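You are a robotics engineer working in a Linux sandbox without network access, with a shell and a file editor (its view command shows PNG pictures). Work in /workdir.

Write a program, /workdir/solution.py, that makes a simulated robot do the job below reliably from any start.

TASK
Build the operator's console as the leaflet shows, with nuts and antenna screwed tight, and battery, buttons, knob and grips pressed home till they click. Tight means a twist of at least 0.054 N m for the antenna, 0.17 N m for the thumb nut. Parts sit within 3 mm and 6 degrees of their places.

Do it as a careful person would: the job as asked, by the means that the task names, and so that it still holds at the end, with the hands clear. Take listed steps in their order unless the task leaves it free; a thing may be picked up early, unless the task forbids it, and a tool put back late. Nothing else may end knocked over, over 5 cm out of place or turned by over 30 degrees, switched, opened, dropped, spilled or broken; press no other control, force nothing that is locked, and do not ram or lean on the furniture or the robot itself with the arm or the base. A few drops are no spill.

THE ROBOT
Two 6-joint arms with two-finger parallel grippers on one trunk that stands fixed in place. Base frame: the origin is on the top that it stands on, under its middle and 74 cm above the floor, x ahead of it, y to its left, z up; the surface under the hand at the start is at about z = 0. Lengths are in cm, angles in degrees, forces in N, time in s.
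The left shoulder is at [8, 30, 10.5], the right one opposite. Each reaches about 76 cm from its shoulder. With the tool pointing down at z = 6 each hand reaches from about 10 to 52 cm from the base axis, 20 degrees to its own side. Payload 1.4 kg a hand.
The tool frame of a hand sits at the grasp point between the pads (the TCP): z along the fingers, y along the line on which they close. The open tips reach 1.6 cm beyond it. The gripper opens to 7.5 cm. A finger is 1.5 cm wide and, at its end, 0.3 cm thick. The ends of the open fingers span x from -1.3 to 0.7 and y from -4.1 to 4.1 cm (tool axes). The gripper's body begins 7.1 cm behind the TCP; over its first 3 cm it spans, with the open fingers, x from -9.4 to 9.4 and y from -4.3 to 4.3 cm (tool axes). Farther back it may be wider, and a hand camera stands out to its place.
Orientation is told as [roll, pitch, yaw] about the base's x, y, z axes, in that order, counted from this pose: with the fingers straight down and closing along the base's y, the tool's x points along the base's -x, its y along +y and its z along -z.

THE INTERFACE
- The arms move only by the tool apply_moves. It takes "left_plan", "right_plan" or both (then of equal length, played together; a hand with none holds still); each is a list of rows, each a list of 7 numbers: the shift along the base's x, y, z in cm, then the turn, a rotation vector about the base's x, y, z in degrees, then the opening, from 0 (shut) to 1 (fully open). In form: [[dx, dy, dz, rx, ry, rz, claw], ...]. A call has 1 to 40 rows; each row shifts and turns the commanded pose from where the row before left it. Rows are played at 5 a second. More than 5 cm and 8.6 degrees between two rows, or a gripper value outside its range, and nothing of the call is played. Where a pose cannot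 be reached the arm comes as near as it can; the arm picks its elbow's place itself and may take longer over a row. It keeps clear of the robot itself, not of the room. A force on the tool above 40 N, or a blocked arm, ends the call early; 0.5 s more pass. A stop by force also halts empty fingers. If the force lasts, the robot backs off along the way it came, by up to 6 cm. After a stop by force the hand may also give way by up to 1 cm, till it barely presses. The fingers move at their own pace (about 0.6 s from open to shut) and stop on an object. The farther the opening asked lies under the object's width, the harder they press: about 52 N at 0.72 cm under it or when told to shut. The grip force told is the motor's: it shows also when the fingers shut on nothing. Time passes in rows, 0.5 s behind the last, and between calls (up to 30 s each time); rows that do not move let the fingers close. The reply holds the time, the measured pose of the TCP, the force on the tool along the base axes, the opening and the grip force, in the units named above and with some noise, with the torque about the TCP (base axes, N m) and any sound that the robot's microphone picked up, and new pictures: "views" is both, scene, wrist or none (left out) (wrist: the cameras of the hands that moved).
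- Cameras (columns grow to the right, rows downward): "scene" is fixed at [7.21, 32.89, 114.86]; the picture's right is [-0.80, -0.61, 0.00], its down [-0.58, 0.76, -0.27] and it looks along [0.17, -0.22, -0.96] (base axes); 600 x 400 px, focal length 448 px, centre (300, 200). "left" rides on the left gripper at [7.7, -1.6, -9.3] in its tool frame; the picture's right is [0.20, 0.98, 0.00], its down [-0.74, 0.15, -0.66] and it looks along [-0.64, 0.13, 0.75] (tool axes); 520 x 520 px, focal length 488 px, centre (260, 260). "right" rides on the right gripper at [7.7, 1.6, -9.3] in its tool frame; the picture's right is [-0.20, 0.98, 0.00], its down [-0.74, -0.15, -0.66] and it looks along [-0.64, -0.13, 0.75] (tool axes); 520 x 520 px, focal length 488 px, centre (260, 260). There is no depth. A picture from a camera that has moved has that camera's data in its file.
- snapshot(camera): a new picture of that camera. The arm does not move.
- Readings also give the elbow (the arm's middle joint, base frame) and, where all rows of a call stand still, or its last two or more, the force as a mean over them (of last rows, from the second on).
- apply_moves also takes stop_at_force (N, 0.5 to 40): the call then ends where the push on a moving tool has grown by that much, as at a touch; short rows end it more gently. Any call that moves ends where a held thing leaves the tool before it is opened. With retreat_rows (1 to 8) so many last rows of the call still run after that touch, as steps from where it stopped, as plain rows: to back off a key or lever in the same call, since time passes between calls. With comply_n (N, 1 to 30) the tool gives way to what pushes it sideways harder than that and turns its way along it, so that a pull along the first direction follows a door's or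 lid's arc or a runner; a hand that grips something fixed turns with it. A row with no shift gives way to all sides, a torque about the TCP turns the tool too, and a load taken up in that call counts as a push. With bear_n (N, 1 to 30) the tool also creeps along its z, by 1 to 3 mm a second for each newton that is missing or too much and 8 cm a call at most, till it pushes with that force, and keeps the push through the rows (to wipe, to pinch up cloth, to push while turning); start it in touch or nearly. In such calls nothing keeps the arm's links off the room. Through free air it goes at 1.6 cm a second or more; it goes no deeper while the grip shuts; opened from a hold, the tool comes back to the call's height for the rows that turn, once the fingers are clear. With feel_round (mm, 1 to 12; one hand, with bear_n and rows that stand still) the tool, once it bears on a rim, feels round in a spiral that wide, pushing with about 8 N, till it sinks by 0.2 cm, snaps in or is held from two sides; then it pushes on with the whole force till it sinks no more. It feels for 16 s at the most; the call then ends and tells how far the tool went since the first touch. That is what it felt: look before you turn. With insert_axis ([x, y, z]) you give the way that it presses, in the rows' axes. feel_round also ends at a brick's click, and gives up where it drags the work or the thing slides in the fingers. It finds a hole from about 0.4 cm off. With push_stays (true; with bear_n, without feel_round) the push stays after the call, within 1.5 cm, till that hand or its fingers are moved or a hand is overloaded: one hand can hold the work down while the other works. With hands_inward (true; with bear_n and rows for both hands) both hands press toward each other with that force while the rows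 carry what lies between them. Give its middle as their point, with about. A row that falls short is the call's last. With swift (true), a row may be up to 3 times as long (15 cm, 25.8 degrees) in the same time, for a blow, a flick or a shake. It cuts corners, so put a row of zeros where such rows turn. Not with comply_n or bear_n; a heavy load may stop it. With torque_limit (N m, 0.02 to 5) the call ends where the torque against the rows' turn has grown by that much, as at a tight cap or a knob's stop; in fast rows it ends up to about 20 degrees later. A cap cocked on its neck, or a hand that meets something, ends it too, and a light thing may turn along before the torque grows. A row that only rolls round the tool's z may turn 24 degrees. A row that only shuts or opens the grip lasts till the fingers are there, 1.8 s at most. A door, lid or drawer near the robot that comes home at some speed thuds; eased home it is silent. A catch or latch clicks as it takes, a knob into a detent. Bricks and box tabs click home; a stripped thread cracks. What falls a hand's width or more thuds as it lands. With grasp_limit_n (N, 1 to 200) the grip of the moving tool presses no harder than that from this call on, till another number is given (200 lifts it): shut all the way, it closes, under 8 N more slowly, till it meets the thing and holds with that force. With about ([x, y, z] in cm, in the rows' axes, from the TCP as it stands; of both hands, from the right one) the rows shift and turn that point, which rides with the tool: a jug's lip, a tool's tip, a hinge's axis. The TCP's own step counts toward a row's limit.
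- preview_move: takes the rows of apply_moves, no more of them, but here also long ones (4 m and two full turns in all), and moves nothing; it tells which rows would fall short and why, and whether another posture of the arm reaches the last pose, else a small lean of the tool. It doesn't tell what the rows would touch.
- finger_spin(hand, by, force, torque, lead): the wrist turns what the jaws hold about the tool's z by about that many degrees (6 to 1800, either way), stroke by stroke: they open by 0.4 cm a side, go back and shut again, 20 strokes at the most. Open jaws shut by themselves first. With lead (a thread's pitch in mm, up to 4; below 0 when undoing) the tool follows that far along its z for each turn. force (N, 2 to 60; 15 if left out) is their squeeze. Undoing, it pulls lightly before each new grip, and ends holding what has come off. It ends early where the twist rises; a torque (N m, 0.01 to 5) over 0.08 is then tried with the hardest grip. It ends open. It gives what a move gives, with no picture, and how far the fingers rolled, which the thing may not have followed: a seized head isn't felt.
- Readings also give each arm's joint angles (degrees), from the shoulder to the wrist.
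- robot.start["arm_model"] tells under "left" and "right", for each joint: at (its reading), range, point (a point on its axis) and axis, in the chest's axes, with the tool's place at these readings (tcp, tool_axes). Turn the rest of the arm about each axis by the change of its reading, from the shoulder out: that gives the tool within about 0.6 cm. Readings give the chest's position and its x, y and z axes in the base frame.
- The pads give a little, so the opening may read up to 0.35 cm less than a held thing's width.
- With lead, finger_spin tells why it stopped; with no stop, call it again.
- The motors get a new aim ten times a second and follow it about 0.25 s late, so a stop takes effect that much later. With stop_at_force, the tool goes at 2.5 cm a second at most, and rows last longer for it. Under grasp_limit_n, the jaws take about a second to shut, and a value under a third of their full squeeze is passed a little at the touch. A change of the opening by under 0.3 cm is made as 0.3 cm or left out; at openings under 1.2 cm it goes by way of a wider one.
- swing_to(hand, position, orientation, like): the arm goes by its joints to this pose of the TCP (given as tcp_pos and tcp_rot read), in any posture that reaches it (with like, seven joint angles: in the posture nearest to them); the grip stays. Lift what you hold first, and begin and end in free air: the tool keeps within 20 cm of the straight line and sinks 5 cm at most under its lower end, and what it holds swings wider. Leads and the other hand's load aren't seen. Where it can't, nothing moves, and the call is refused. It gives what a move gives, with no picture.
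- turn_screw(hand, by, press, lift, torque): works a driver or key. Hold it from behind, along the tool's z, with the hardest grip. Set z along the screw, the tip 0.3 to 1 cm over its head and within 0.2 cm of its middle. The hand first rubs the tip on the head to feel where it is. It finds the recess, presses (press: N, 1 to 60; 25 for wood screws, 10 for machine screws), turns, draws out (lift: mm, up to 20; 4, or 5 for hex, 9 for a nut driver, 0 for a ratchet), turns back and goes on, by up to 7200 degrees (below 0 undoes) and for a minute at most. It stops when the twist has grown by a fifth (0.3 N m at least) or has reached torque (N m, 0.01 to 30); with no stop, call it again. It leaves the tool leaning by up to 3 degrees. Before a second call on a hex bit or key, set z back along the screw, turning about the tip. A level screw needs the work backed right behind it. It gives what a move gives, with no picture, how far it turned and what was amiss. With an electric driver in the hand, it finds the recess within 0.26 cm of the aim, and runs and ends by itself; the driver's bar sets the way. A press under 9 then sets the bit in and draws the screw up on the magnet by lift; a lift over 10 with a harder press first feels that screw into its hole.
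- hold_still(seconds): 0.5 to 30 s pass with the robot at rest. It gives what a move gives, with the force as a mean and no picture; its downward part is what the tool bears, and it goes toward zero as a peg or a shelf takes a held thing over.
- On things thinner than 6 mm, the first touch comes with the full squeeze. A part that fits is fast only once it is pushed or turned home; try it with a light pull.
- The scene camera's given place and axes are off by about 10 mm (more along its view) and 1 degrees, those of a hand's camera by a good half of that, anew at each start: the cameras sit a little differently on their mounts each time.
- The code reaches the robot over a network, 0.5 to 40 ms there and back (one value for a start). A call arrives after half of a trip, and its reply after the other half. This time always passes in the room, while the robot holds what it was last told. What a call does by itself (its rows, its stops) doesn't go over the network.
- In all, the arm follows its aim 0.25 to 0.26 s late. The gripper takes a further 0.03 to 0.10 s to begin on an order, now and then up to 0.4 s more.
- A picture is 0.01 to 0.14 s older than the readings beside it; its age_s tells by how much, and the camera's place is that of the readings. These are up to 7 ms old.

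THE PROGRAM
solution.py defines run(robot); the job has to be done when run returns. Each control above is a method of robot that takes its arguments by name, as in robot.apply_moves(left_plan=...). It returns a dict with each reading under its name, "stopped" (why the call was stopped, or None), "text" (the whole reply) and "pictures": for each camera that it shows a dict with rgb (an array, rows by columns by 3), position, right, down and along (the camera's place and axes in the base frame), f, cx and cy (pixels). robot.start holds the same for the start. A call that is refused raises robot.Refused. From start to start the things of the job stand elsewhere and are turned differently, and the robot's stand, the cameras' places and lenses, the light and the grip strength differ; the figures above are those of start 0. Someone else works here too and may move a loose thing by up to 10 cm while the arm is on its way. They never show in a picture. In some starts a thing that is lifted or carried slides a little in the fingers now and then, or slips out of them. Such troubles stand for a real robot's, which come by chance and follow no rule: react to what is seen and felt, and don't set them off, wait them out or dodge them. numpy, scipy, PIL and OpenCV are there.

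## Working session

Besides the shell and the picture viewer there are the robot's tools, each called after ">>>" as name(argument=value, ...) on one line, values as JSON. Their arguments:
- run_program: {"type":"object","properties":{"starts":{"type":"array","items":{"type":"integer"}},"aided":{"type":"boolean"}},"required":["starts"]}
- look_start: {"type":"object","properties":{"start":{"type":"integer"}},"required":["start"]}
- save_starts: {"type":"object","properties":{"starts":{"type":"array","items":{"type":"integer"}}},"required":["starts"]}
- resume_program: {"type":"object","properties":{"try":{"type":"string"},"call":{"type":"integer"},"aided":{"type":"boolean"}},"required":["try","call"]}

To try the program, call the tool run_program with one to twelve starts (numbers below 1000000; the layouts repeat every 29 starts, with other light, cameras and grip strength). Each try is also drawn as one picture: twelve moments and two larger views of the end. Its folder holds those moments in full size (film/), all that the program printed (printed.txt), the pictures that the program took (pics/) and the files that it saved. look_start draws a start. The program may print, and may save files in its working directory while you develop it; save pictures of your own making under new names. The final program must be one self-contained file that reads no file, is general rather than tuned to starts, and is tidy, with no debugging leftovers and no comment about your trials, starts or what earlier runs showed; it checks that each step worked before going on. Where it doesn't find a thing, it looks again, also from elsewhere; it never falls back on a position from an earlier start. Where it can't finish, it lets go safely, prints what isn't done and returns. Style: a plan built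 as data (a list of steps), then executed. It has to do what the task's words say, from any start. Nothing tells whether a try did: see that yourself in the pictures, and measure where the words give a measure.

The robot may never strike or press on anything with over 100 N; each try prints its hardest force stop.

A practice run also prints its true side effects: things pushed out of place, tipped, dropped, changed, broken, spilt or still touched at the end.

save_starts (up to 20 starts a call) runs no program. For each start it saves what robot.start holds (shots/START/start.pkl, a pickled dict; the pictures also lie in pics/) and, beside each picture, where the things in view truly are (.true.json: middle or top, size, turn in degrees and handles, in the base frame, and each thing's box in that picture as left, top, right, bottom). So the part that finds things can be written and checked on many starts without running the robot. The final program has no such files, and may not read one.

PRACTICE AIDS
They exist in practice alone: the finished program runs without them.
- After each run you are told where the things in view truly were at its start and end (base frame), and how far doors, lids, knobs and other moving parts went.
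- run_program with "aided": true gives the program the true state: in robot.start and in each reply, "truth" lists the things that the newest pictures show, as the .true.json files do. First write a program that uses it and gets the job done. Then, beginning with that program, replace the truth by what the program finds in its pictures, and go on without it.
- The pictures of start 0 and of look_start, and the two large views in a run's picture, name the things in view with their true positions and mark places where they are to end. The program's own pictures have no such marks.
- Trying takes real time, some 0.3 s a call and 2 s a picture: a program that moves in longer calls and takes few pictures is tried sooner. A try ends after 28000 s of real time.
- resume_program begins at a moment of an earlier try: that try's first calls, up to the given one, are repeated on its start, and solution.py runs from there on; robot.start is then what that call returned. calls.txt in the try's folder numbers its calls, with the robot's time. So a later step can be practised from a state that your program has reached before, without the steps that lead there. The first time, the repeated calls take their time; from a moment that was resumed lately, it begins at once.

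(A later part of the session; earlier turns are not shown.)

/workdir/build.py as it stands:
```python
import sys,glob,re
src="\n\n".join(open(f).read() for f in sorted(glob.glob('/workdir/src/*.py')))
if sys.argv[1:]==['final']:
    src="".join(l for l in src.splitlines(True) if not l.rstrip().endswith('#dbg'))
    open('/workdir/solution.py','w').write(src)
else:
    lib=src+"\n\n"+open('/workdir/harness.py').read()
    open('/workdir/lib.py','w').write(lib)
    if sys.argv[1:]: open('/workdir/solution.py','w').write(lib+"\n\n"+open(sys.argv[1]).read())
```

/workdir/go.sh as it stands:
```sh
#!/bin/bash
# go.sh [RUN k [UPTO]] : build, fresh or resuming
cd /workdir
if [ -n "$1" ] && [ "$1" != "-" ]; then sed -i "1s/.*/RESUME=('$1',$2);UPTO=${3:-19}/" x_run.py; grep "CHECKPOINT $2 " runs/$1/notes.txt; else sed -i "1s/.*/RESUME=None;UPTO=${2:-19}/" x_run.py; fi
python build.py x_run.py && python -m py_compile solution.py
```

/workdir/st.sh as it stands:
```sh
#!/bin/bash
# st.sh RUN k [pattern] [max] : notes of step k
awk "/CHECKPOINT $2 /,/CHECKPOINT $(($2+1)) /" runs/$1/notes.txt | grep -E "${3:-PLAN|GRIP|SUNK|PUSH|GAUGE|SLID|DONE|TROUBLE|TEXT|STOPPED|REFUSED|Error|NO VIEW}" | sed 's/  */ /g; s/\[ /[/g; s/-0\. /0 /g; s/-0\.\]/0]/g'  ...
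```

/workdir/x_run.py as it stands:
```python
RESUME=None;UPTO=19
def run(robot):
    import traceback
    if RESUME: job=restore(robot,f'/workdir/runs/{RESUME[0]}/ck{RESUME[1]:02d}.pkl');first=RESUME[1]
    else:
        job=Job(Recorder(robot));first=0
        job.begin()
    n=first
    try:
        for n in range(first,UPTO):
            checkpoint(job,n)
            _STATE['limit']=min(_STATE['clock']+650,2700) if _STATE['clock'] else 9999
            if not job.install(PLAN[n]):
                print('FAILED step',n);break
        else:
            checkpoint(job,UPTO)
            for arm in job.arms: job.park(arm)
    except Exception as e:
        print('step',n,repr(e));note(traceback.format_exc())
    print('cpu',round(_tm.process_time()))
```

```bash
cd /workdir; sed -i 's/,2700)/,3800)/' x_run.py; rm -rf backup/src_07; cp -r src backup/src_07; ./go.sh - 19
```

```text
(no output)
```

>>> run_program(starts=[13,14,15], aided=true)

```text
start 13: the program ran to its end; ended at 2029 s after 1445 calls; force stops 0; side effects: none; picture: runs/035_start13/film.png
truly, at the start (base frame, cm): circuit board middle [47.3, -19.7, 2.1], turned -92.0 degrees; face panel middle [42.5, 32.1, 1.0], turned -88.0 degrees; radio module middle [42.9, -7.5, 2.3], turned 81.0 degrees; joystick module middle [11.5, -8.8, 3.6], turned -31.0 degrees; dust boot middle [18.2, 5.1, 1.0], turned 59.0 degrees; joystick module middle [52.9, 6.7, 3.6], turned 120.0 degrees; dust boot middle [30.1, -25.3, 1.0], turned -132.0 degrees; battery middle [44.3, 9.4, 1.2], turned 0.0 degrees; antenna middle [28.6, -32.3, 3.1], turned -78.0 degrees; ball grip middle [10.4, 8.5, 1.4], turned 77.0 degrees; thumb nut middle [15.2, 13.1, 0.8], turned 62.0 degrees; thumb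 nut middle [22.9, -19.6, 0.8], turned 75.0 degrees; green button middle [38.5, -13.9, 0.7], turned 83.0 degrees; yellow button middle [21.9, 39.2, 0.7], turned 110.0 degrees; blue button middle [20.8, -11.2, 0.7], turned 61.0 degrees; white button middle [48.6, 15.3, 0.7], turned 174.0 degrees
truly, at the end (base frame, cm): face panel middle [31.6, 3.0, 5.0], turned -90.0 degrees; dust boot middle [27.7, 11.1, 5.4], turned 56.0 degrees; joystick module middle [27.6, -5.0, 4.3], turned 180.0 degrees; dust boot middle [27.6, -4.9, 5.4], turned 61.0 degrees; antenna middle [36.0, -4.8, 7.6], turned 19.0 degrees; ball grip middle [27.7, 11.1, 8.4], turned 48.0 degrees; thumb nut middle [32.3, 13.8, 5.1], turned 166.0 degrees; ball grip middle [27.6, -5.0, 8.4], turned 3.0 degrees; thumb nut middle [32.2, -7.8, 5.1], turned 166.0 degrees; green button middle [27.4, 7.1, 5.3], turned 54.0 degrees; yellow button middle [27.4, 4.4, 5.3], turned -41.0 degrees; blue button middle [27.4, 1.7, 5.3], turned -112.0 degrees; white button middle [27.4, -1.0, 5.3], turned 177.0 degrees; dial knob middle [36.2, 5.8, 5.4], turned -43.0 degrees; stop button middle [36.1, 0.4, 5.8], turned -46.0 degrees; tennis ball middle [52.2, -32.7, 3.7], turned 99.0 degrees
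cpu 156

start 14: the program ran to its end; ended at 1712 s after 1035 calls; force stops 0; side effects: none; picture: runs/035_start14/film.png
truly, at the start (base frame, cm): circuit board middle [46.6, -8.6, 2.1], turned -88.0 degrees; face panel middle [51.2, 57.7, 1.0], turned -99.0 degrees; radio module middle [31.6, -12.0, 2.3], turned 27.0 degrees; joystick module middle [35.2, 42.7, 3.6], turned -11.0 degrees; dust boot middle [26.5, 46.2, 1.0], turned 96.0 degrees; joystick module middle [18.0, 22.1, 3.6], turned 168.0 degrees; dust boot middle [14.2, 12.6, 1.0], turned -2.0 degrees; battery middle [43.0, 38.3, 1.2], turned -169.0 degrees; antenna middle [38.0, -24.3, 3.1], turned -107.0 degrees; ball grip middle [35.6, 50.3, 1.4], turned 1.0 degrees; thumb nut middle [25.5, 61.8, 0.8], turned 111.0 degrees; ball grip middle [31.7, -21.1, 1.4], turned -101.0 degrees; thumb nut middle [25.4, -1.0, 0.8], turned -112.0 degrees; green button middle [18.0, -17.8, 0.7], turned 90.0 degrees; yellow button middle [17.7, 32.3, 0.7], turned -106.0 degrees; blue button middle [11.8, 0.9, 0.7], turned -51.0 degrees
truly, at the end (base frame, cm): face panel middle [31.4, 17.9, 5.0], turned -90.0 degrees; radio module middle [35.8, 10.2, 3.0], turned 89.0 degrees; dust boot middle [27.4, 26.0, 5.4], turned -101.0 degrees; dust boot middle [27.5, 9.9, 5.4], turned -142.0 degrees; antenna middle [35.8, 10.2, 7.6], turned -14.0 degrees; ball grip middle [27.5, 26.0, 8.4], turned -10.0 degrees; thumb nut middle [32.1, 7.2, 5.1], turned 4.0 degrees; ball grip middle [27.5, 9.9, 8.4], turned 155.0 degrees; thumb nut middle [32.0, 28.8, 5.1], turned 117.0 degrees; green button middle [27.1, 22.0, 5.3], turned 51.0 degrees; yellow button middle [27.1, 19.3, 5.3], turned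 -155.0 degrees; blue button middle [27.1, 16.6, 5.3], turned -65.0 degrees; white button middle [27.1, 13.9, 5.3], turned 84.0 degrees; dial knob middle [35.9, 20.7, 5.4], turned -158.0 degrees; stop button middle [35.8, 15.3, 5.8], turned 97.0 degrees; console case middle [31.4, 18.0, 2.7], turned -90.0 degrees
cpu 124

start 15: the program ran to its end; ended at 2076 s after 1350 calls; force stops 0; side effects: none; picture: runs/035_start15/film.png
truly, at the start (base frame, cm): circuit board middle [47.8, -8.4, 2.1], turned -85.0 degrees; face panel middle [45.0, 52.1, 1.0], turned 56.0 degrees; radio module middle [38.5, -18.3, 2.3], turned -37.0 degrees; joystick module middle [13.7, 23.2, 3.6], turned 111.0 degrees; joystick module middle [25.3, -6.8, 3.6], turned -14.0 degrees; dust boot middle [18.5, -22.0, 1.0], turned 73.0 degrees; battery middle [50.8, 27.0, 1.2], turned 147.0 degrees; antenna middle [43.1, -28.4, 3.1], turned -74.0 degrees; ball grip middle [12.7, 39.9, 1.4], turned -131.0 degrees; thumb nut middle [51.1, 17.6, 0.8], turned 33.0 degrees; ball grip middle [49.1, 5.6, 1.4], turned -171.0 degrees; thumb nut middle [52.2, 10.4, 0.8], turned -26.0 degrees; green button middle [32.7, -24.6, 0.7], turned 154.0 degrees; yellow button middle [44.7, 16.6, 0.7], turned -35.0 degrees; blue button middle [44.3, -32.3, 0.7], turned 163.0 degrees; white button middle [32.3, 30.6, 0.7], turned -58.0 degrees
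truly, at the end (base frame, cm): face panel middle [31.6, 13.0, 5.0], turned -90.0 degrees; dust boot middle [27.7, 21.1, 5.4], turned 27.0 degrees; dust boot middle [27.5, 5.1, 5.4], turned -79.0 degrees; antenna middle [35.9, 5.2, 7.6], turned -47.0 degrees; ball grip middle [27.6, 21.1, 8.4], turned -82.0 degrees; thumb nut middle [32.3, 23.8, 5.1], turned -134.0 degrees; ball grip middle [27.5, 5.1, 8.4], turned -58.0 degrees; thumb nut middle [32.0, 2.2, 5.1], turned 69.0 degrees; green button middle [27.3, 17.1, 5.3], turned -164.0 degrees; yellow button middle [27.2, 14.4, 5.3], turned 124.0 degrees; blue button middle [27.2, 11.7, 5.3], turned -97.0 degrees; white button middle [27.2, 9.0, 5.3], turned 85.0 degrees; dial knob middle [36.1, 15.7, 5.4], turned 22.0 degrees; stop button middle [35.9, 10.3, 5.8], turned 127.0 degrees; console case middle [31.6, 13.0, 2.7], turned -91.0 degrees; long post middle [33.7, -74.5, 4.5], turned -90.0 degrees
cpu 146
```

```bash
cd /workdir; for s in 13 14 15; do echo == $s; grep -E "TROUBLE|STOPPED|REFUSED|DRIFT|NO VIEW" runs/035_start$s/notes.txt | cut -c1-200; grep -c DONE runs/035_start$s/notes.txt; grep -E "TEXT" runs/035_start$s/notes.txt | cut -c1-160 | sed 's/^\[[0-9]* [0-9]*s\]//' | sort | uniq -c | sort -rn | head -8; done; ls runs/035_start13
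```

```text
== 13
[145 274s] TROUBLE the battery does not click
[175 324s] TROUBLE the battery does not click
[205 376s] TROUBLE the battery does not click
[224 416s] TROUBLE the fingers have not taken the battery properly
[251 461s] TROUBLE the battery does not click
[289 518s] TROUBLE the battery does not click
[1014 1665s] STOPPED ["row 4 (row 4: the arm would meet the robot's body; short by 0.7 cm and 0.0 degrees)"]
[1015 1666s] TROUBLE the arm cannot get there
19
      9  TEXT apply_moves ['heard: snap']
== 14
[130 255s] TROUBLE the battery does not click
19
      9  TEXT apply_moves ['heard: snap']
== 15
[5 16s] DRIFT [-0.03  0.36 -0.32  0.45 -0.2   3.8 ]
[85 159s] STOPPED ["row 1 (row 1: the arm would meet the robot's body; short by 0.4 cm and 1.0 degrees)"]
[85 159s] REFUSED it found no way there; nothing moved
[87 161s] TROUBLE the fingers are not round the middle of the joystick module
[88 163s] STOPPED ["row 1 (row 1: the arm would meet the robot's body; short by 0.5 cm and 0.0 degrees)"]
[506 810s] TROUBLE the thumb nut is not where it was
[1014 1610s] TROUBLE the part has moved in the fingers
[1082 1687s] TROUBLE the white button is not where it was
[1083 1690s] NO VIEW [16.74 32.52  0.  ]
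[1143 1791s] NO VIEW [16.93 31.68  0.  ]
[1143 1791s] NO VIEW [17.25 31.75  0.  ]
[1143 1791s] NO VIEW [17.27 31.77  0.  ]
19
      9  TEXT apply_moves ['heard: snap']
calls.txt
ck00.pkl
ck01.pkl
ck02.pkl
ck03.pkl
ck04.pkl
ck05.pkl
ck06.pkl
ck07.pkl
ck08.pkl
ck09.pkl
ck10.pkl
ck11.pkl
ck12.pkl
ck13.pkl
ck14.pkl
ck15.pkl
ck16.pkl
ck17.pkl
ck18.pkl
ck19.pkl
film
film.png
log.pkl
looks
looks.pkl
notes.txt
pics
printed.txt
solution.py
```

View /workdir/runs/035_start13/film.png

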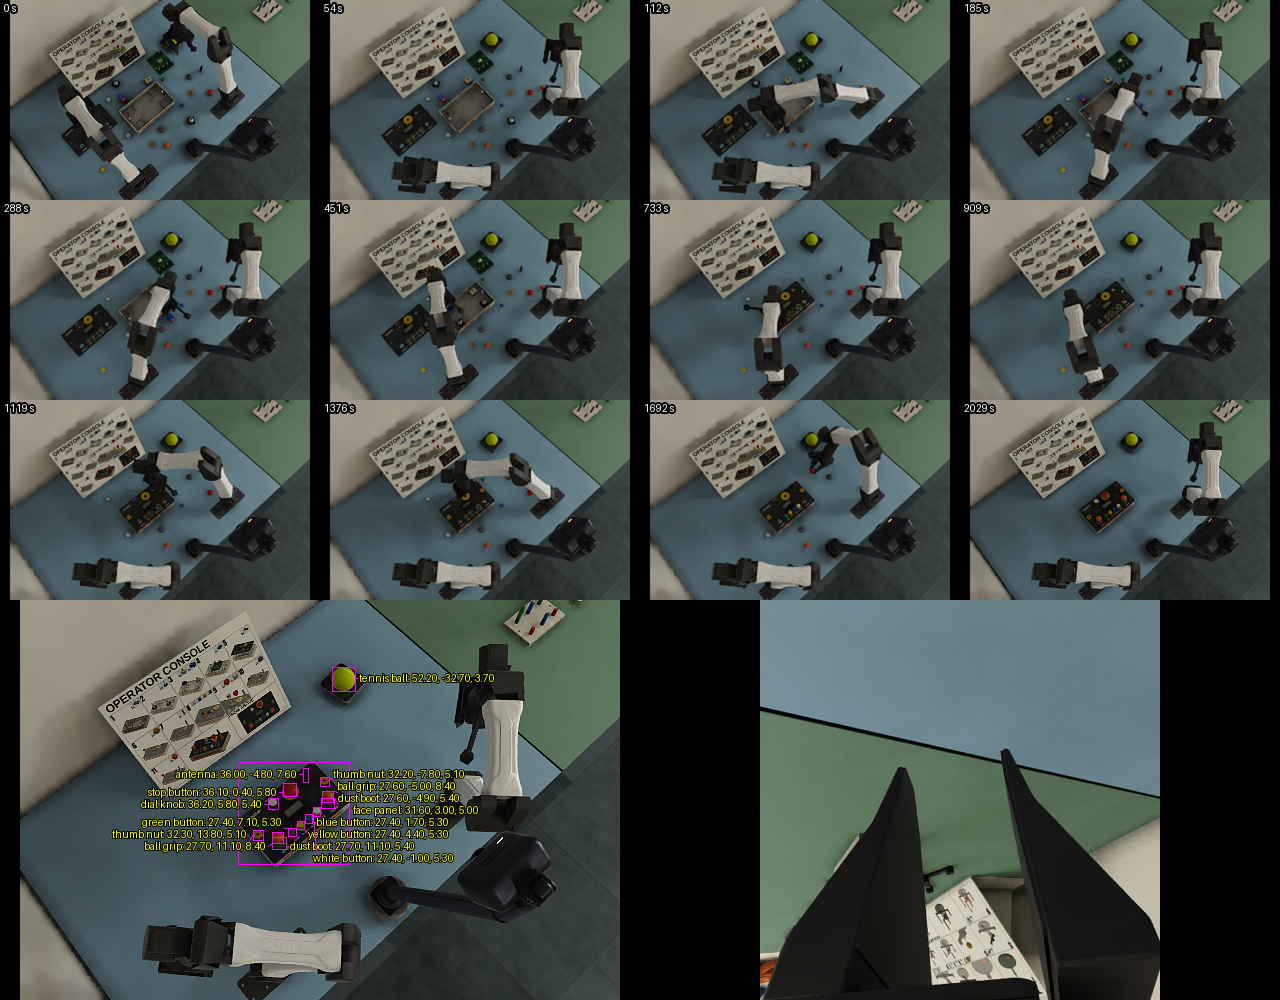

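```bash
cd /workdir; ./st.sh 035_start13 3 "PLAN|GRIP|SUNK|PUSH|TRUTH|TROUBLE|wiggle|DONE" 90 | cut -c1-170
```

```text
[120 233s] PLAN battery 6.32 left [44.08 9.23] lean [0 0] None 1.80
[130 252s] GRIP battery left opening 2.70 pad in part [0.1 -0.01 1.82] off [-0.1 -0.01 0.03 0.07 0 0.07]
[142 270s] SUNK battery 0 below entry 0.78 [0.06 0.01 0.02 -2.4 2.02 -0.11]
[142 270s] TRUTH battery [35.7 11. 2.1] -90.00 tilt 3 foot [0.7, 3.4]
[143 271s] PUSH 8 [0.21 0.1 -0.13 -2.33 1.73 -0.1 ] [1.5, -1.0, 14.3]
[143 271s] TRUTH battery [35.7 11. 2. ] -90.00 tilt 3 foot [0.7, 3.4]
[144 273s] PUSH 14 [0.22 0.07 -0.18 -2.42 1.73 -0.1 ] [-0.4, 0.7, 20.2]
[144 273s] TRUTH battery [35.7 11. 2. ] -90.00 tilt 3 foot [0.7, 3.4]
[145 274s] PUSH 20 [0.15 -0.01 -0.33 -2.53 1.81 -0.1 ] [0.5, 0.7, 25.1]
[145 274s] TRUTH battery [35.7 11. 2. ] -90.00 tilt 3 foot [0.7, 3.4]
[145 274s] TROUBLE the battery does not click
[155 292s] PLAN battery 9.00 left [18.94 -2.03] lean [8. 0] None 1.80
[164 306s] GRIP battery left opening 2.70 pad in part [-0.08 -0.02 1.78] off [0.09 -0.02 0.06 0.08 0.08 -0.01]
[172 320s] SUNK battery 0 below entry 0.75 [0.11 0.02 0.05 -2.45 1.61 0.32]
[172 320s] TRUTH battery [35.7 11. 2.1] -90.00 tilt 3 foot [0.8, 3.4]
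[173 322s] PUSH 8 [0.14 -0.03 -0.05 -2.55 1.51 0.31] [0.9, -0.6, 12.7]
[173 322s] TRUTH battery [35.7 11. 2. ] -90.00 tilt 3 foot [0.7, 3.4]
[174 323s] PUSH 14 [0.12 -0.04 -0.14 -2.55 1.51 0.31] [-0.1, 0.7, 18.8]
[174 323s] TRUTH battery [35.7 11. 2. ] -90.00 tilt 3 foot [0.7, 3.3]
[175 324s] PUSH 20 [0.01 -0.22 -0.31 -2.86 1.7 0.3 ] [-0.4, 0.4, 25.0]
[175 324s] TRUTH battery [35.7 11. 2. ] -90.00 tilt 3 foot [0.7, 3.3]
[175 324s] TROUBLE the battery does not click
[186 346s] PLAN battery 4.47 left [19.06 -2.04] lean [0 0] None 1.80
[192 357s] GRIP battery left opening 2.70 pad in part [-0.1 -0.04 1.88] off [0.1 -0.04 -0.03 -0.12 0.05 -0.67]
[202 372s] SUNK battery 0 below entry 0.80 [0.06 0.02 0. -2.72 1.2 0.06]
[202 372s] TRUTH battery [35.7 11. 2.1] -89.00 tilt 3 foot [0.8, 3.4]
[203 373s] PUSH 8 [0.15 0.05 -0.16 -2.68 0.95 0.06] [-0.9, 0.0, 12.7]
[203 373s] TRUTH battery [35.7 11. 2. ] -89.00 tilt 3 foot [0.7, 3.3]
[204 374s] PUSH 14 [0.19 0.07 -0.25 -2.78 0.95 0.07] [0.6, -0.3, 19.3]
[204 374s] TRUTH battery [35.7 11. 2. ] -89.00 tilt 3 foot [0.7, 3.3]
[205 376s] PUSH 20 [0.18 0.01 -0.37 -2.83 0.89 0.07] [-1.3, 0.3, 25.7]
[205 376s] TRUTH battery [35.7 11. 2. ] -89.00 tilt 3 foot [0.7, 3.3]
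[205 376s] TROUBLE the battery does not click
[216 400s] PLAN battery 5.17 left [19.02 -2.03] lean [0 0] None 1.80
[224 416s] TROUBLE the fingers have not taken the battery properly
[230 428s] PLAN battery 5.66 left [19.03 -2.12] lean [0 0] None 1.80
[239 443s] GRIP battery left opening 4.31 pad in part [0.09 -0.11 1.95] off [0.11 -0.1 -0.09 -0.3 0.12 -0.32]
[248 457s] SUNK battery 0 below entry 0.74 [-0.06 0.08 0.06 -3.24 1.39 0.08]
[248 457s] TRUTH battery [35.7 10.9 2.1] -90.00 tilt 3 foot [0.7, 3.4]
[249 459s] PUSH 8 [-0.06 0.28 -0.07 -2.78 1.45 0.07] [1.0, 0.2, 12.8]
[249 459s] TRUTH battery [35.7 10.9 2. ] -90.00 tilt 3 foot [0.7, 3.4]
[250 460s] PUSH 14 [-0.05 0.3 -0.15 -2.77 1.46 0.07] [-1.3, 1.3, 19.6]
[250 460s] TRUTH battery [35.7 10.9 2. ] -90.00 tilt 3 foot [0.7, 3.4]
[251 461s] PUSH 20 [-0.08 0.31 -0.23 -2.78 1.56 0.07] [-0.6, 2.4, 24.2]
[251 461s] TRUTH battery [35.7 10.9 2. ] -90.00 tilt 3 foot [0.7, 3.4]
[251 461s] TROUBLE the battery does not click
[262 480s] PLAN battery 4.71 left [19.09 -2.1 ] lean [0 0] None 1.80
[268 491s] GRIP battery left opening 2.70 pad in part [-0.13 -0.01 1.71] off [0.13 -0.01 0.14 0.01 0.43 0.25]
[286 514s] SUNK battery 0 below entry 0.76 [0.04 0 0.04 -2.54 1.37 -0.07]
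[286 514s] TRUTH battery [35.7 11. 2.1] -90.00 tilt 3 foot [0.8, 3.4]
[287 516s] PUSH 8 [0.17 0.03 -0.11 -2.5 1.05 -0.09] [1.2, -0.4, 13.9]
[287 516s] TRUTH battery [35.7 11. 2. ] -90.00 tilt 3 foot [0.7, 3.3]
[288 517s] PUSH 14 [0.18 0.01 -0.18 -2.6 1.05 -0.09] [-0.2, -0.3, 19.7]
[288 517s] TRUTH battery [35.7 11. 2. ] -90.00 tilt 3 foot [0.7, 3.3]
[289 518s] PUSH 20 [0.09 -0.14 -0.37 -2.82 1.16 -0.08] [-0.1, 1.5, 25.0]
[289 518s] TRUTH battery [35.7 11. 2. ] -90.00 tilt 3 foot [0.7, 3.3]
[289 518s] TROUBLE the battery does not click
[300 539s] PLAN battery 4.47 left [18.95 -2.11] lean [0 0] None 1.80
[308 553s] GRIP battery left opening 2.70 pad in part [0 -0.03 1.96] off [0.01 -0.03 -0.11 -0.22 -0.14 -0.13]
[318 567s] SUNK battery 0 below entry 0.85 [0.07 0.02 -0.05 -0.89 0.11 -0.29]
[318 567s] TRUTH battery [35.7 11. 2. ] -90.00 tilt 1 foot [0.8, 3.2]
[319 568s] PUSH 8 [0.13 0.02 -0.15 -0.93 -0.01 -0.29] [1.3, -0.4, 13.0]
[319 568s] TRUTH battery [35.7 11. 2. ] -90.00 tilt 1 foot [0.8, 3.2]
[320 569s] PUSH 14 [0.12 0.01 -0.3 -0.93 -0.01 -0.29] [-0.5, -0.2, 19.2]
[320 569s] TRUTH battery [35.7 11. 1.9] -90.00 tilt 1 foot [0.7, 3.1]
[323 573s] TRUTH battery [35.7 11. 1.9] -90.00 tilt 0 foot [0.7, 3.1]
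[323 573s] DONE battery
```

```bash
cd /workdir; cat src/b_parts.py
```

```text
# ----------------------------------------------------------------------------------------------
# The things on the table. The console's axes: x to the operator's right, y to the back, z up
# ----------------------------------------------------------------------------------------------

TABLE, SHADE, HOLE = (85, 112, 132), (44, 58, 70), (12, 12, 12)
BLACK, RUBBER, WHITE, PAPER = (29, 31, 32), (58, 63, 64), (150, 154, 152), (160, 163, 160)
GREY, LIP, BEIGE, STEEL, TIN = (102, 104, 102), (126, 128, 127), (133, 133, 122), (100, 118, 130), (118, 117, 110)
GREEN, YELLOW, BLUE, RED, ORANGE = (26, 82, 44), (152, 122, 20), (27, 62, 122), (128, 32, 29), (140, 65, 23)
BRASS, KNURL, RESIN, SCREEN, LIME = (114, 86, 19), (76, 76, 42), (17, 46, 26), (79, 93, 77), (115, 142, 12)

FLOOR, STANDOFF, POCKET, RIM, FACE, STEM, STUD, STICK = 0.7, 1.2, 1.5, 4.0, 4.4, 5.3, 5.4, 7.9
STICKS = [(-8.0, -4.0), (8.0, -4.0)]
STUDS = [(-10.8, 0.6), (10.8, 0.6)]
PINS = [(4.2, 1.8), (-4.2, -1.5)]
KEYS = {"green": (GREEN, (-4.05, -4.3)), "yellow": (YELLOW, (-1.35, -4.3)),
        "blue": (BLUE, (1.35, -4.3)), "white": (WHITE, (4.05, -4.3))}
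BATTERY, RADIO, DIAL, STOP = (-8.0, 4.2), (7.8, 4.4), (-2.8, 4.5), (2.6, 4.4)
PAINT = 0.004


def ring(colour, outer, inner, middle, z, at):
    return [rod(colour, outer, z, z + PAINT, at), rod(middle, inner, z, z + 2 * PAINT, at)]


def peg(colour, radius, z0, z1, at=(0, 0)):
    return lathe(colour, (radius, z0), (radius, z1 - 0.19), (radius - 0.09, z1), at=at)


def pocket(length, width, at):
    solids = []
    for side in range(4):
        span, breadth = (width, length) if side % 2 else (length, width)
        foot, top = (oblong(0.167, breadth + 0.11) + [span / 2 + gap, 0] for gap in (0.175, 0.27))
        wall = [stack(GREY, [foot, top], [FLOOR, POCKET]), stack(LIP, [top, top], [POCKET, POCKET + PAINT])]
        solids += moved(wall, pose([*at, 0], yaw=90 * side))
    return solids


def case_solids():
    outer, inner = oblong(25, 15, 0.8), oblong(24.2, 14.2)
    corners = (outer[2::6] + outer[3::6]) / 2
    solids = [block(GREY, 24.2, 14.2, 0, FLOOR)]
    for side in range(4):
        after = (side + 1) % 4
        wall = [corners[side], *np.roll(outer, -6 * side, 0)[3:9], corners[after], inner[after], inner[side]]
        solids.append(stack(BEIGE, [wall, wall], [0, RIM]))
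    for at in STICKS:
        solids += pocket(3.4, 3.4, at)
    solids += pocket(3.6, 2.8, RADIO) + pocket(4.4, 2.8, BATTERY)
    solids.append(block(RED, 0.87, 2.55, FLOOR, FLOOR + 0.04, (-9.59, 4.2)))
    solids += [rod(LIP, 0.38, FLOOR, STANDOFF, (x, y)) for x in (-4.2, 4.2) for y in (-5.4, 5.4)]
    solids += [rod(LIP, 0.47, FLOOR, STANDOFF, at) for at in PINS]
    for at in STUDS:
        solids += [rod(GREY, 0.63, FLOOR, RIM, at), rod(WHITE, 0.29, RIM, STUD, at)]
    return solids + moved([block(ORANGE, 20, 1.36, 0, PAINT, (0, 2.11))], pose([0, -7.5, 0], turn([90, 0, 0])))


def board_solids():
    solids = [block(RESIN, 10.4, 12.2, 0, 0.2), block(BLACK, 2.2, 1.95, 0.2, 1.4)]
    solids += [block(WHITE, 0.23, 2.0, 0.2, 2.0, (0.44 * fin - 1.1, 0)) for fin in range(6)]
    for at in PINS:
        solids += ring(BRASS, 0.54, 0.34, SHADE, 0.2, at)
    for at in [at for _, at in KEYS.values()] + [DIAL, STOP]:
        size = 1.97 if at == STOP else 1.36
        solids += [block(BLACK, size, size, 0.2, 2.16, at), peg(STEEL if at == DIAL else WHITE, 0.3, 2.16, 4.1, at)]
    return solids


def panel_solids():
    solids = [block(BLACK, 25, 15, 0, 0.4, corner=0.8), block(BLACK, 5.55, 2.38, 0.4, 1.81),
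              block(SCREEN, 4.83, 1.67, 1.81, 1.81 + PAINT), rod(SHADE, 0.62, 0.4, 0.4 + PAINT, RADIO)]
    for colour, at in KEYS.values():
        solids += ring(colour, 1.228, 0.955, BLACK, 0.4, at)
    solids += ring(WHITE, 1.56, 1.38, BLACK, 0.4, DIAL) + ring(YELLOW, 2.236, 0.836, BLACK, 0.4, STOP)
    solids += [rod(SHADE, 1.03, 0.4, 0.4 + PAINT, at) for at in STICKS]
    return solids + [rod(HOLE, 0.335, 0.4, 0.4 + PAINT, at) for at in STUDS]


def leaflet_solids():
    sheet = [block(PAPER, 42, 29.7, -0.3, 0, (0, 14.85)), block(BLACK, 11.2, 7.9, 0, PAINT, (12, 5.1))]
    return moved(sheet, pose([0, 0, 0.5], turn([58, 0, 0])))


class Kind:
    """A sort of thing: its looks, the turn after which it looks the same, and how it is gripped.

    level is the height at which the pads take it; widths are its sizes there along its y and x.
    A thing that is only in the way has a vague shape and a bulk for the hand to keep clear of.
    A soft thing gives in the grip and is held gently.
    tight is the twist (N m) to which a thing has to be screwed; weight (N) is told where it matters to the arm.
    """

    def __init__(self, name, solids, period=0, level=None, widths=(), count=1, bulk=None, soft=False, tight=0.0,
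                 weight=0.0):
        self.name, self.shape, self.period, self.count = name, Shape(solids), period, count
        self.level, self.widths, self.soft, self.tight, self.weight = level, widths, soft, tight, weight
        self.lever = min(self.shape.size / 2.7, 11) if period else 0.0
        self.vague = bulk is not None
        self.bulk = bulk or [solid for solid in solids if np.ptp(solid[0].reshape(-1, 3), axis=0).min() > 0.1]
        self.palette = np.unique(self.shape.colours, axis=0)

    def pinched(self, opening):
        """Its shape between the fingers."""
        share = np.clip((opening + 0.1) / self.widths[0], 0.5, 1)
        return Shape(moved(self.shape.solids, np.diag([1, share, 1, 1]))) if self.soft else self.shape


KINDS = {kind.name: kind for kind in [
    Kind("case", case_solids(), 360),
    Kind("leaflet", leaflet_solids(), 360,
         bulk=[block(PAPER, 43, 18 - y, 0, 3 + 1.75 * y, (0, 8.7 + y / 2)) for y in np.arange(0, 15, 1.5)]),
    Kind("ball in its dish", [lathe(LIME, *dome(3.3, 4.0, 3.3, -48))],
         bulk=[rod(BLACK, 7.4, 0, 2.7), rod(LIME, 3.7, 0, 7.7)]),
    Kind("face panel", panel_solids(), 360, 1.15, (2.38, 5.55), weight=2.4),
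    Kind("circuit board", board_solids(), 360, 1.25, (2.0, 2.43), weight=0.6),
    Kind("joystick module", [block(BLACK, 3.4, 3.4, 0, 2.3), lathe(WHITE, (1.22, 2.3), (1.08, 2.85)),
                             peg(STEEL, 0.3, 2.85, 7.2)], 90, 1.85, (3.4, 3.4), count=2),
    Kind("radio module", [block(RESIN, 3.6, 2.8, 0, 0.42), block(STEEL, 3.59, 2.79, 0.42, 2.15),
                          block(TIN, 3.59, 2.79, 2.15, 2.15 + PAINT), rod(BRASS, 0.405, 2.15, 4.0),
                          peg(BRASS, 0.32, 4.0, 4.6)], 180, 1.8, (2.8, 3.6)),
    Kind("battery", [block(BLUE, 4.4, 2.8, 0, 2.35), block(RED, 1.04, 2.8, 2.35, 2.35 + PAINT, (-1.68, 0))]
         + [block(WHITE, *bar, 2.35, 2.35 + 2 * PAINT, (-1.7, 0)) for bar in ((0.75, 0.26), (0.26, 0.75))],
         360, 1.85, (2.8, 4.4)),
    Kind("antenna", [rod(KNURL, 0.7, 0, 1.79), lathe(BLACK, (0.58, 1.79), (0.485, 5.9), (0.29, 6.2))],
         level=1.2, widths=(1.4,), tight=0.054),
    Kind("dust boot", [rod((44, 48, 51), 1.7, 0, 0.79), rod((55, 59, 62), 1.255, 0.79, 1.31),
                       rod((70, 74, 76), 0.8, 1.31, 1.83), rod(HOLE, 0.33, 1.83, 1.83 + PAINT)],
         level=0.8, widths=(3.4,), count=2, soft=True),
    Kind("stop button", [rod((60, 14, 14), 0.9, 0, 1.02),
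                         lathe(RED, (1.59, 1.02), (1.59, 1.86), (1.27, 2.16), (0.87, 2.42), (0.4, 2.58))],
         level=1.3, widths=(3.2,)),
    Kind("ball grip", [lathe(ORANGE, (0.82, 0), *dome(1.34, 1.38, 1.36, -32))], level=1.4, widths=(2.7,), count=2),
    Kind("dial knob", [lathe(STEEL, (1.1, 0), (0.995, 1.8)), rod(TIN, 0.987, 1.8, 1.8 + PAINT)],
         level=1.1, widths=(2.2,)),
    Kind("thumb nut", [rod(KNURL, 0.62, 0, 0.4), rod(KNURL, 1.08, 0.4, 1.5), *ring(BRASS, 1.08, 0.313, HOLE, 1.5, (0, 0))],
         level=1.05, widths=(2.2,), count=2, tight=0.17),
    *[Kind(name + " button", [lathe(colour, (0.9, 0), (0.84, 1.39))], level=1.0, widths=(1.8,))
      for name, (colour, _) in KEYS.items()]]}

# One finger in the tool's frame, ring by ring from the tip, when the gripper is shut.
FINGER = np.array([[[0.63, 0.0, 1.6], [-0.41, 0.0, 1.55], [-0.16, 0.15, 1.55], [0.695, 0.27, 1.61]],
                   [[0.724, 0.0, 0.1], [-1.59, 0.0, 0.26], [-1.34, 0.15, 0.26], [0.7, 0.75, -1.08]],
                   [[0.647, 0.126, -2.0], [-2.61, 0.07, -0.85], [-2.36, 0.22, -0.85], [0.728, 1.1, -2.0]],
                   [[0.847, 0.385, -5.9], [-5.13, 0.24, -3.64], [-4.88, 0.39, -3.64], [0.69, 2.42, -5.09]],
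                   [[0.7, 0.6, -7.5], [-9.4, 0.4, -5.0], [-9.2, 1.0, -5.0], [0.18, 2.44, -7.5]]])
PAD = np.array([0.0, 0.0, 1.0])
WIDEST = 7.5


def fingers(opening):
    return Shape([(((FINGER + [0, opening / 2, 0]) * [1, side, 1])[first:first + 2], BLACK)
                  for side in (1, -1) for first in range(4)])
```

```bash
cd /workdir; awk -F'[][ ]' '$2>=131 && $2<=146' runs/035_start13/notes.txt | cut -c1-170; echo; awk -F'[][ ]' '$2>=309 && $2<=320' runs/035_start13/notes.txt | cut -c1-170; echo; ./st.sh 035_start14 3 "PLAN|GRIP|SUNK|PUSH|TRUTH|TROUBLE|wiggle|DONE" 90 | cut -c1-170
```

```text
[131 257s]     late [-0.05 -0.23  0.18  0.02 -0.    0.15] way [ 1  1  1 -1  1 -1]
[131 257s]   held 1 edges 0.68 like 0.31 surprise 2.44 [ 0.03 -0.01 -0.05 -0.6  -0.65 -0.2 ]
[131 257s]   held 4 edges 0.68 like 0.31 surprise 0.59 [ 0.03 -0.02 -0.05 -0.87 -0.67 -0.32]
[131 257s]   track case 0.00 edges 0.62 like 0.75 surprise 4.03 share 0.33 bare 0.00 [-0.12 -0.04  0.09] True
[131 257s]   track joystick module 0.00 edges 0.73 like 0.64 surprise 6.07 share 0.37 bare 0.00 [-0.04 -0.09 -0.09] True
[131 257s]   track joystick module 0.00 edges 0.51 like 0.47 surprise 2.08 share 0.55 bare 0.00 [-0.14  0.01 -0.02] True
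[131 257s] LOOK left [35.51 10.74  5.98] seen ['case', 'joystick module', 'joystick module']
[131 257s]   home 2.13 over 1.66 tilt 2.90
[132 259s]     late [-0.    0.26 -0.    0.   -0.    0.  ] way [0 1 0 0 0 0]
[133 259s]   held 1 edges 0.65 like 0.25 surprise 1.76 [ 0.03 -0.01 -0.05 -0.49 -0.58 -0.17]
[133 259s]   held 4 edges 0.66 like 0.25 surprise 0.43 [ 0.03 -0.02 -0.05 -0.72 -0.57 -0.3 ]
[133 259s]   track case 0.00 edges 0.60 like 0.76 surprise 2.13 share 0.34 bare 0.00 [-0.07 -0.01  0.07] True
[133 259s]   track joystick module 0.00 edges 0.69 like 0.60 surprise 3.99 share 0.33 bare 0.00 [ 0.05 -0.06 -0.08] True
[133 259s]   track joystick module 0.00 edges 0.51 like 0.51 surprise 0.60 share 0.47 bare 0.00 [-0.07  0.02 -0.02] True
[133 259s] LOOK left [35.39 10.82  4.94] seen ['case', 'joystick module', 'joystick module']
[133 259s]   home 1.82 over 0.62 tilt 2.69
[133 259s]    trim [ 0.9  -1.58  0.01]
[134 260s]     late [ 0.   -0.    0.   -0.46 -0.03  0.  ] way [ 0  0  0 -1 -1  0]
[134 260s]    trim [-1.74  1.52  0.01]
[135 262s]     late [ 0.   0.  -0.   0.1  0.   0. ] way [0 0 0 1 0 0]
[135 262s]    trim [0.11 0.74 0.01]
[136 264s]     late [ 0.    0.   -0.    0.28 -0.02  0.  ] way [0 0 0 1 1 0]
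[136 264s]    trim [-0.98  0.69  0.02]
[137 265s]     late [0.   0.   0.   0.14 0.   0.  ] way [0 0 0 1 0 0]
[138 265s]   held 1 edges 0.66 like 0.24 surprise 2.13 [ 0.03 -0.01 -0.05 -0.55 -0.58 -0.19]
[138 265s]   held 4 edges 0.66 like 0.24 surprise 0.49 [ 0.03 -0.02 -0.05 -0.78 -0.58 -0.31]
[138 265s]   track case 0.00 edges 0.63 like 0.75 surprise 4.39 share 0.31 bare 0.00 [-0.09 -0.02  0.09] True
[138 265s]   track joystick module 0.00 edges 0.68 like 0.60 surprise 2.18 share 0.28 bare 0.00 [ 0.03 -0.05 -0.06] True
[138 265s]   track joystick module 0.00 edges 0.44 like 0.52 surprise 1.00 share 0.47 bare 0.00 [-0.08  0.03 -0.02] False
[138 265s] LOOK left [35.53 10.64  4.81] seen ['case', 'joystick module']
[138 265s]   home 1.32 over 0.49 tilt 1.99
[138 265s]    trim [-1.05  0.81  0.02]
[139 267s]     late [ 0.   -0.    0.   -0.03  0.    0.  ] way [0 0 0 1 0 0]
[139 267s]    trim [-0.14  0.07  0.02]
[140 267s]   held 1 edges 0.66 like 0.25 surprise 1.84 [ 0.03 -0.01 -0.05 -0.5  -0.56 -0.18]
[140 267s]   held 4 edges 0.66 like 0.25 surprise 0.44 [ 0.03 -0.02 -0.05 -0.73 -0.55 -0.31]
[140 267s]   track case 0.00 edges 0.62 like 0.75 surprise 3.70 share 0.31 bare 0.00 [-0.07 -0.    0.09] True
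[140 267s]   track joystick module 0.00 edges 0.67 like 0.62 surprise 1.78 share 0.29 bare 0.00 [ 0.03 -0.04 -0.05] True
[140 267s]   track joystick module 0.00 edges 0.38 like 0.53 surprise 0.70 share 0.45 bare 0.00 [-0.08  0.02 -0.02] False
[140 267s] LOOK left [35.45 10.71  4.82] seen ['case', 'joystick module']
[140 267s]   home 0.16 over 0.49 tilt 2.30
[141 269s]     late [ 0.    1.04 -0.    0.    0.    0.  ] way [0 1 0 0 0 0]
[142 270s]   held 1 edges 0.56 like 0.21 surprise 0.47 [ 0.03  0.01 -0.05 -0.19 -0.35 -0.01]
[142 270s]   held 4 edges 0.61 like 0.21 surprise 2.52 [ 0.09  0.11 -0.11  1.34 -0.87  0.81]
[142 270s]   track case 0.00 edges 0.63 like 0.77 surprise 4.67 share 0.35 bare 0.00 [-0.15 -0.06  0.01] True
[142 270s]   track joystick module 0.00 edges 0.63 like 0.66 surprise 3.52 share 0.19 bare 0.00 [ 0.01 -0.05 -0.02] True
[142 270s]   track joystick module 0.00 edges 0.76 like 0.46 surprise 0.45 share 0.25 bare 0.00 [-0.03  0.    0.01] True
[142 270s] LOOK left [35.4  10.71  3.54] seen ['case', 'joystick module', 'joystick module']
[142 270s] SUNK battery 0 below entry 0.78 [ 0.06  0.01  0.02 -2.4   2.02 -0.11]
[142 270s] TRUTH battery [35.7 11.   2.1] -90.00 tilt 3 foot [0.7, 3.4]
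[143 271s] PUSH 8 [ 0.21  0.1  -0.13 -2.33  1.73 -0.1 ] [1.5, -1.0, 14.3]
[143 271s] TRUTH battery [35.7 11.   2. ] -90.00 tilt 3 foot [0.7, 3.4]
[144 273s] PUSH 14 [ 0.22  0.07 -0.18 -2.42  1.73 -0.1 ] [-0.4, 0.7, 20.2]
[144 273s] TRUTH battery [35.7 11.   2. ] -90.00 tilt 3 foot [0.7, 3.4]
[145 274s] PUSH 20 [ 0.15 -0.01 -0.33 -2.53  1.81 -0.1 ] [0.5, 0.7, 25.1]
[145 274s] TRUTH battery [35.7 11.   2. ] -90.00 tilt 3 foot [0.7, 3.4]
[145 274s] TROUBLE the battery does not click

[309 556s]     late [-0.35 -0.04 -0.09  0.03 -0.   -0.18] way [-1  1  1 -1  1 -1]
[309 556s]   held 1 edges 0.69 like 0.32 surprise 2.89 [ 0.03 -0.02 -0.03 -0.71 -0.76 -0.  ]
[309 556s]   held 4 edges 0.70 like 0.32 surprise 0.63 [ 0.03 -0.02 -0.03 -0.96 -0.77 -0.07]
[309 556s]   track case 0.00 edges 0.66 like 0.79 surprise 3.39 share 0.38 bare 0.00 [-0.05  0.01  0.11] True
[309 556s]   track joystick module 0.00 edges 0.72 like 0.65 surprise 2.85 share 0.35 bare 0.00 [ 0.06 -0.02 -0.07] True
[309 556s]   track joystick module 0.00 edges 0.61 like 0.48 surprise 4.74 share 0.56 bare 0.00 [-0.12  0.01 -0.01] True
[309 556s] LOOK left [35.43 11.33  6.11] seen ['case', 'joystick module', 'joystick module']
[309 556s]   home 6.08 over 1.65 tilt 3.11
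[310 557s]     late [ 0.   -0.    0.19  0.02 -0.   -0.  ] way [ 1  1  1 -1 -1  1]
[311 557s]   held 1 edges 0.66 like 0.25 surprise 2.29 [ 0.03 -0.01 -0.04 -0.62 -0.68 -0.02]
[311 557s]   held 4 edges 0.67 like 0.25 surprise 0.54 [ 0.03 -0.02 -0.04 -0.89 -0.67 -0.07]
[311 557s]   track case 0.00 edges 0.62 like 0.76 surprise 2.04 share 0.32 bare 0.00 [-0.05 -0.02  0.04] True
[311 557s]   track joystick module 0.00 edges 0.63 like 0.64 surprise 1.12 share 0.26 bare 0.00 [ 0.04 -0.01 -0.04] True
[311 557s]   track joystick module 0.00 edges 0.45 like 0.52 surprise 3.10 share 0.46 bare 0.00 [-0.08  0.02  0.  ] False
[311 557s] LOOK left [35.42 10.95  5.03] seen ['case', 'joystick module']
[311 557s]   home 0.82 over 0.57 tilt 0.24
[311 557s]    trim [-0.78  0.13 -0.19]
[312 559s]     late [-0.    0.   -0.    0.09  0.15 -0.06] way [ 0  0  0  1 -1 -1]
[312 559s]    trim [ 0.44 -1.    0.02]
[313 561s]     late [ 0.   -0.    0.   -0.15 -0.06  0.  ] way [ 0  0  0 -1 -1  0]
[313 561s]    trim [-0.94  0.92  0.04]
[314 562s]     late [ 0.   -0.   -0.   -0.12  0.    0.  ] way [0 0 0 1 0 0]
[314 562s]    trim [ 0.51 -0.15  0.04]
[315 564s]     late [ 0.    0.   -0.    0.06  0.    0.  ] way [ 0  0  0 -1  0  0]
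[316 564s]   held 1 edges 0.63 like 0.23 surprise 1.54 [ 0.04 -0.01 -0.04 -0.49 -0.67  0.02]
[316 564s]   held 4 edges 0.64 like 0.23 surprise 0.45 [ 0.03 -0.02 -0.04 -0.8  -0.66 -0.06]
[316 564s]   track case 0.00 edges 0.60 like 0.75 surprise 3.14 share 0.32 bare 0.00 [-0.05  0.01  0.09] True
[316 564s]   track joystick module 0.00 edges 0.69 like 0.61 surprise 1.28 share 0.26 bare 0.00 [ 0.04 -0.02 -0.05] True
[316 564s]   track joystick module 0.00 edges 0.64 like 0.50 surprise 4.93 share 0.46 bare 0.00 [-0.11  0.01 -0.  ] True
[316 564s] LOOK left [35.29 10.98  4.87] seen ['case', 'joystick module', 'joystick module']
[316 564s]   home 0.55 over 0.42 tilt 0.40
[317 566s]     late [ 0.    0.89 -0.    0.    0.    0.  ] way [0 1 0 0 0 0]
[318 567s]   held 1 edges 0.56 like 0.19 surprise 0.72 [ 0.02 -0.   -0.03 -0.33 -0.33  0.09]
[318 567s]   held 4 edges 0.62 like 0.19 surprise 0.86 [ 0.   -0.04 -0.01 -1.15 -0.16 -0.04]
[318 567s]   track case 0.00 edges 0.62 like 0.77 surprise 2.27 share 0.35 bare 0.00 [-0.08 -0.02  0.02] True
[318 567s]   track joystick module 0.00 edges 0.64 like 0.64 surprise 1.29 share 0.18 bare 0.00 [ 0.02 -0.02 -0.  ] True
[318 567s]   track joystick module 0.00 edges 0.34 like 0.52 surprise 2.57 share 0.30 bare 0.00 [-0.06  0.01  0.01] False
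[318 567s] LOOK left [35.33 10.93  3.6 ] seen ['case', 'joystick module']
[318 567s] SUNK battery 0 below entry 0.85 [ 0.07  0.02 -0.05 -0.89  0.11 -0.29]
[318 567s] TRUTH battery [35.7 11.   2. ] -90.00 tilt 1 foot [0.8, 3.2]
[319 568s] PUSH 8 [ 0.13  0.02 -0.15 -0.93 -0.01 -0.29] [1.3, -0.4, 13.0]
[319 568s] TRUTH battery [35.7 11.   2. ] -90.00 tilt 1 foot [0.8, 3.2]
[320 569s] TEXT apply_moves ['heard: snap']
[320 569s] PUSH 14 [ 0.12  0.01 -0.3  -0.93 -0.01 -0.29] [-0.5, -0.2, 19.2]
[320 569s] TRUTH battery [35.7 11.   1.9] -90.00 tilt 1 foot [0.7, 3.1]

[110 225s] PLAN battery 4.48 left [43.49 38.26] lean [0 0] None 1.80
[120 240s] GRIP battery left opening 4.29 pad in part [0.03 -0.04 1.87] off [0.04 -0.02 -0.02 0.05 -0.17 -0.22]
[127 251s] SUNK battery 0 below entry 0.78 [-0.01 0.1 0.02 -3.22 0.57 0.04]
[127 251s] TRUTH battery [35.7 26. 2.1] -90.00 tilt 3 foot [0.8, 3.4]
[128 252s] PUSH 8 [0 0.19 -0.11 -3.09 0.56 0.04] [1.0, 0.1, 12.2]
[128 252s] TRUTH battery [35.7 26. 2. ] -90.00 tilt 4 foot [0.7, 3.3]
[129 254s] PUSH 14 [0 0.18 -0.14 -3.09 0.56 0.04] [-1.3, -0.4, 18.0]
[129 254s] TRUTH battery [35.7 26. 2. ] -90.00 tilt 4 foot [0.7, 3.3]
[130 255s] PUSH 20 [0 0.19 -0.15 -3.09 0.57 0.04] [-0.6, 0.6, 25.0]
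[130 255s] TRUTH battery [35.7 26. 2. ] -90.00 tilt 4 foot [0.7, 3.3]
[130 255s] TROUBLE the battery does not click
[138 270s] PLAN battery 4.33 left [39.05 33.98] lean [0 0] None 1.80
[147 281s] GRIP battery left opening 4.29 pad in part [0.03 -0.07 2.07] off [0.07 -0.03 -0.22 0.28 -0.02 -0.26]
[152 291s] SUNK battery 0 below entry 0.81 [-0.03 0.09 -0.01 -0.85 0.2 -0.14]
[152 291s] TRUTH battery [35.7 26. 2. ] -90.00 tilt 1 foot [0.8, 3.3]
[153 292s] PUSH 8 [-0.03 0.12 -0.08 -0.84 0.2 -0.14] [0.1, 0.6, 11.8]
[153 292s] TRUTH battery [35.7 26. 2. ] -90.00 tilt 1 foot [0.8, 3.2]
[154 294s] PUSH 14 [-0.03 0.16 -0.22 -0.85 0.2 -0.14] [0.0, 1.0, 19.5]
[154 294s] TRUTH battery [35.7 26. 1.9] -90.00 tilt 1 foot [0.7, 3.1]
[157 298s] TRUTH battery [35.7 26. 1.9] -90.00 tilt 0 foot [0.7, 3.1]
[157 298s] DONE battery
```

```bash
cd /workdir; for r in runs/029_* runs/030_* runs/035_*; do grep -E "SUNK battery|PUSH|DONE|TROUBLE" $r/notes.txt | awk '/SUNK battery/{s=$0; n=0; on=1} on&&/PUSH/{n++} on&&/DONE|TROUBLE/{print n, $3, s; on=0}' | sed "s#^#$(basename $r) #" | cut -c1-150; done
```

```text
029_start1 2 DONE [146 242s] SUNK battery [0, 0, 0] below entry 0.56 [-0.06 -0.04  0.24  0.14  0.42 -0.1 ]
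029_start10 2 DONE [114 193s] SUNK battery [0, 0, 0] below entry 0.76 [ 0.02  0.01  0.04 -1.04  0.76  0.28]
029_start11 2 DONE [152 256s] SUNK battery [0, 0, 0] below entry 0.69 [ 0.    0.02  0.1  -0.82  0.32  0.01]
029_start12 2 DONE [159 248s] SUNK battery [0, 0, 0] below entry 0.73 [ 0.03 -0.02  0.07 -0.75  0.52  0.11]
029_start2 2 DONE [134 202s] SUNK battery [0, 0, 0] below entry 0.76 [-0.04 -0.02  0.04 -0.51 -0.73  0.05]
029_start4 2 DONE [205 319s] SUNK battery [0, 0, 0] below entry 0.78 [ 0.09  0.07  0.01  0.19 -0.34 -0.32]
029_start5 2 DONE [107 181s] SUNK battery [0, 0, 0] below entry 0.74 [-0.01  0.06  0.06 -0.75  0.23 -0.21]
029_start6 2 DONE [146 230s] SUNK battery [0, 0, 0] below entry 0.82 [ 0.11  0.01 -0.02 -1.07 -0.07 -0.3 ]
029_start7 2 DONE [141 224s] SUNK battery [0, 0, 0] below entry 0.75 [-0.05 -0.02  0.05 -0.11 -0.07  0.14]
029_start8 2 DONE [163 246s] SUNK battery [0, 0, 0] below entry 0.81 [ 0.12  0.01 -0.01 -0.71 -0.2   0.41]
029_start9 2 DONE [216 334s] SUNK battery [0, 0, 0] below entry 0.69 [ 0.02  0.08  0.11 -1.14 -0.94  0.23]
030_start1 2 DONE [185 304s] SUNK battery [0, 0, 0] below entry 0.84 [-0.12  0.03 -0.04 -0.02 -0.    0.23]
030_start11 2 DONE [219 340s] SUNK battery [0, 0, 0] below entry 0.72 [-0.06  0.05  0.08 -0.91  0.61  0.24]
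030_start16 2 DONE [110 184s] SUNK battery [0, 0, 0] below entry 0.70 [-0.03 -0.02  0.11 -1.12  0.35  0.21]
030_start17 2 DONE [110 180s] SUNK battery [0, 0, 0] below entry 0.80 [-0.05  0.1  -0.   -0.07  0.69  0.29]
030_start2 3 DONE [127 182s] SUNK battery [0, 0, 0] below entry 0.70 [-0.02 -0.01  0.09 -1.22 -1.86 -0.15]
030_start23 2 DONE [117 189s] SUNK battery [0, 0, 0] below entry 0.72 [-0.05 -0.03  0.08 -0.99  0.02 -0.12]
030_start25 2 DONE [154 238s] SUNK battery [0, 0, 0] below entry 0.67 [-0.12  0.06  0.13 -0.76  1.02 -0.25]
030_start3 2 DONE [156 239s] SUNK battery [0, 0, 0] below entry 0.68 [ 0.04 -0.    0.12 -0.19 -1.29 -0.13]
030_start6 2 DONE [152 239s] SUNK battery [0, 0, 0] below entry 0.75 [ 0.07 -0.02  0.05 -1.05  0.19  0.48]
030_start7 2 DONE [148 230s] SUNK battery [0, 0, 0] below entry 0.75 [-0.06  0.02  0.05 -0.32 -0.39 -0.6 ]
030_start9 2 DONE [176 294s] SUNK battery [0, 0, 0] below entry 0.78 [ 0.07  0.01  0.01 -0.66  0.24  0.41]
035_start13 3 TROUBLE [142 270s] SUNK battery 0 below entry 0.78 [ 0.06  0.01  0.02 -2.4   2.02 -0.11]
035_start13 3 TROUBLE [172 320s] SUNK battery 0 below entry 0.75 [ 0.11  0.02  0.05 -2.45  1.61  0.32]
035_start13 3 TROUBLE [202 372s] SUNK battery 0 below entry 0.80 [ 0.06  0.02  0.   -2.72  1.2   0.06]
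035_start13 3 TROUBLE [248 457s] SUNK battery 0 below entry 0.74 [-0.06  0.08  0.06 -3.24  1.39  0.08]
035_start13 3 TROUBLE [286 514s] SUNK battery 0 below entry 0.76 [ 0.04 -0.    0.04 -2.54  1.37 -0.07]
035_start13 2 DONE [318 567s] SUNK battery 0 below entry 0.85 [ 0.07  0.02 -0.05 -0.89  0.11 -0.29]
035_start14 3 TROUBLE [127 251s] SUNK battery 0 below entry 0.78 [-0.01  0.1   0.02 -3.22  0.57  0.04]
035_start14 2 DONE [152 291s] SUNK battery 0 below entry 0.81 [-0.03  0.09 -0.01 -0.85  0.2  -0.14]
035_start15 2 DONE [201 287s] SUNK battery 0 below entry 0.74 [-0.11 -0.02  0.06 -1.03  0.27 -0.09]
```

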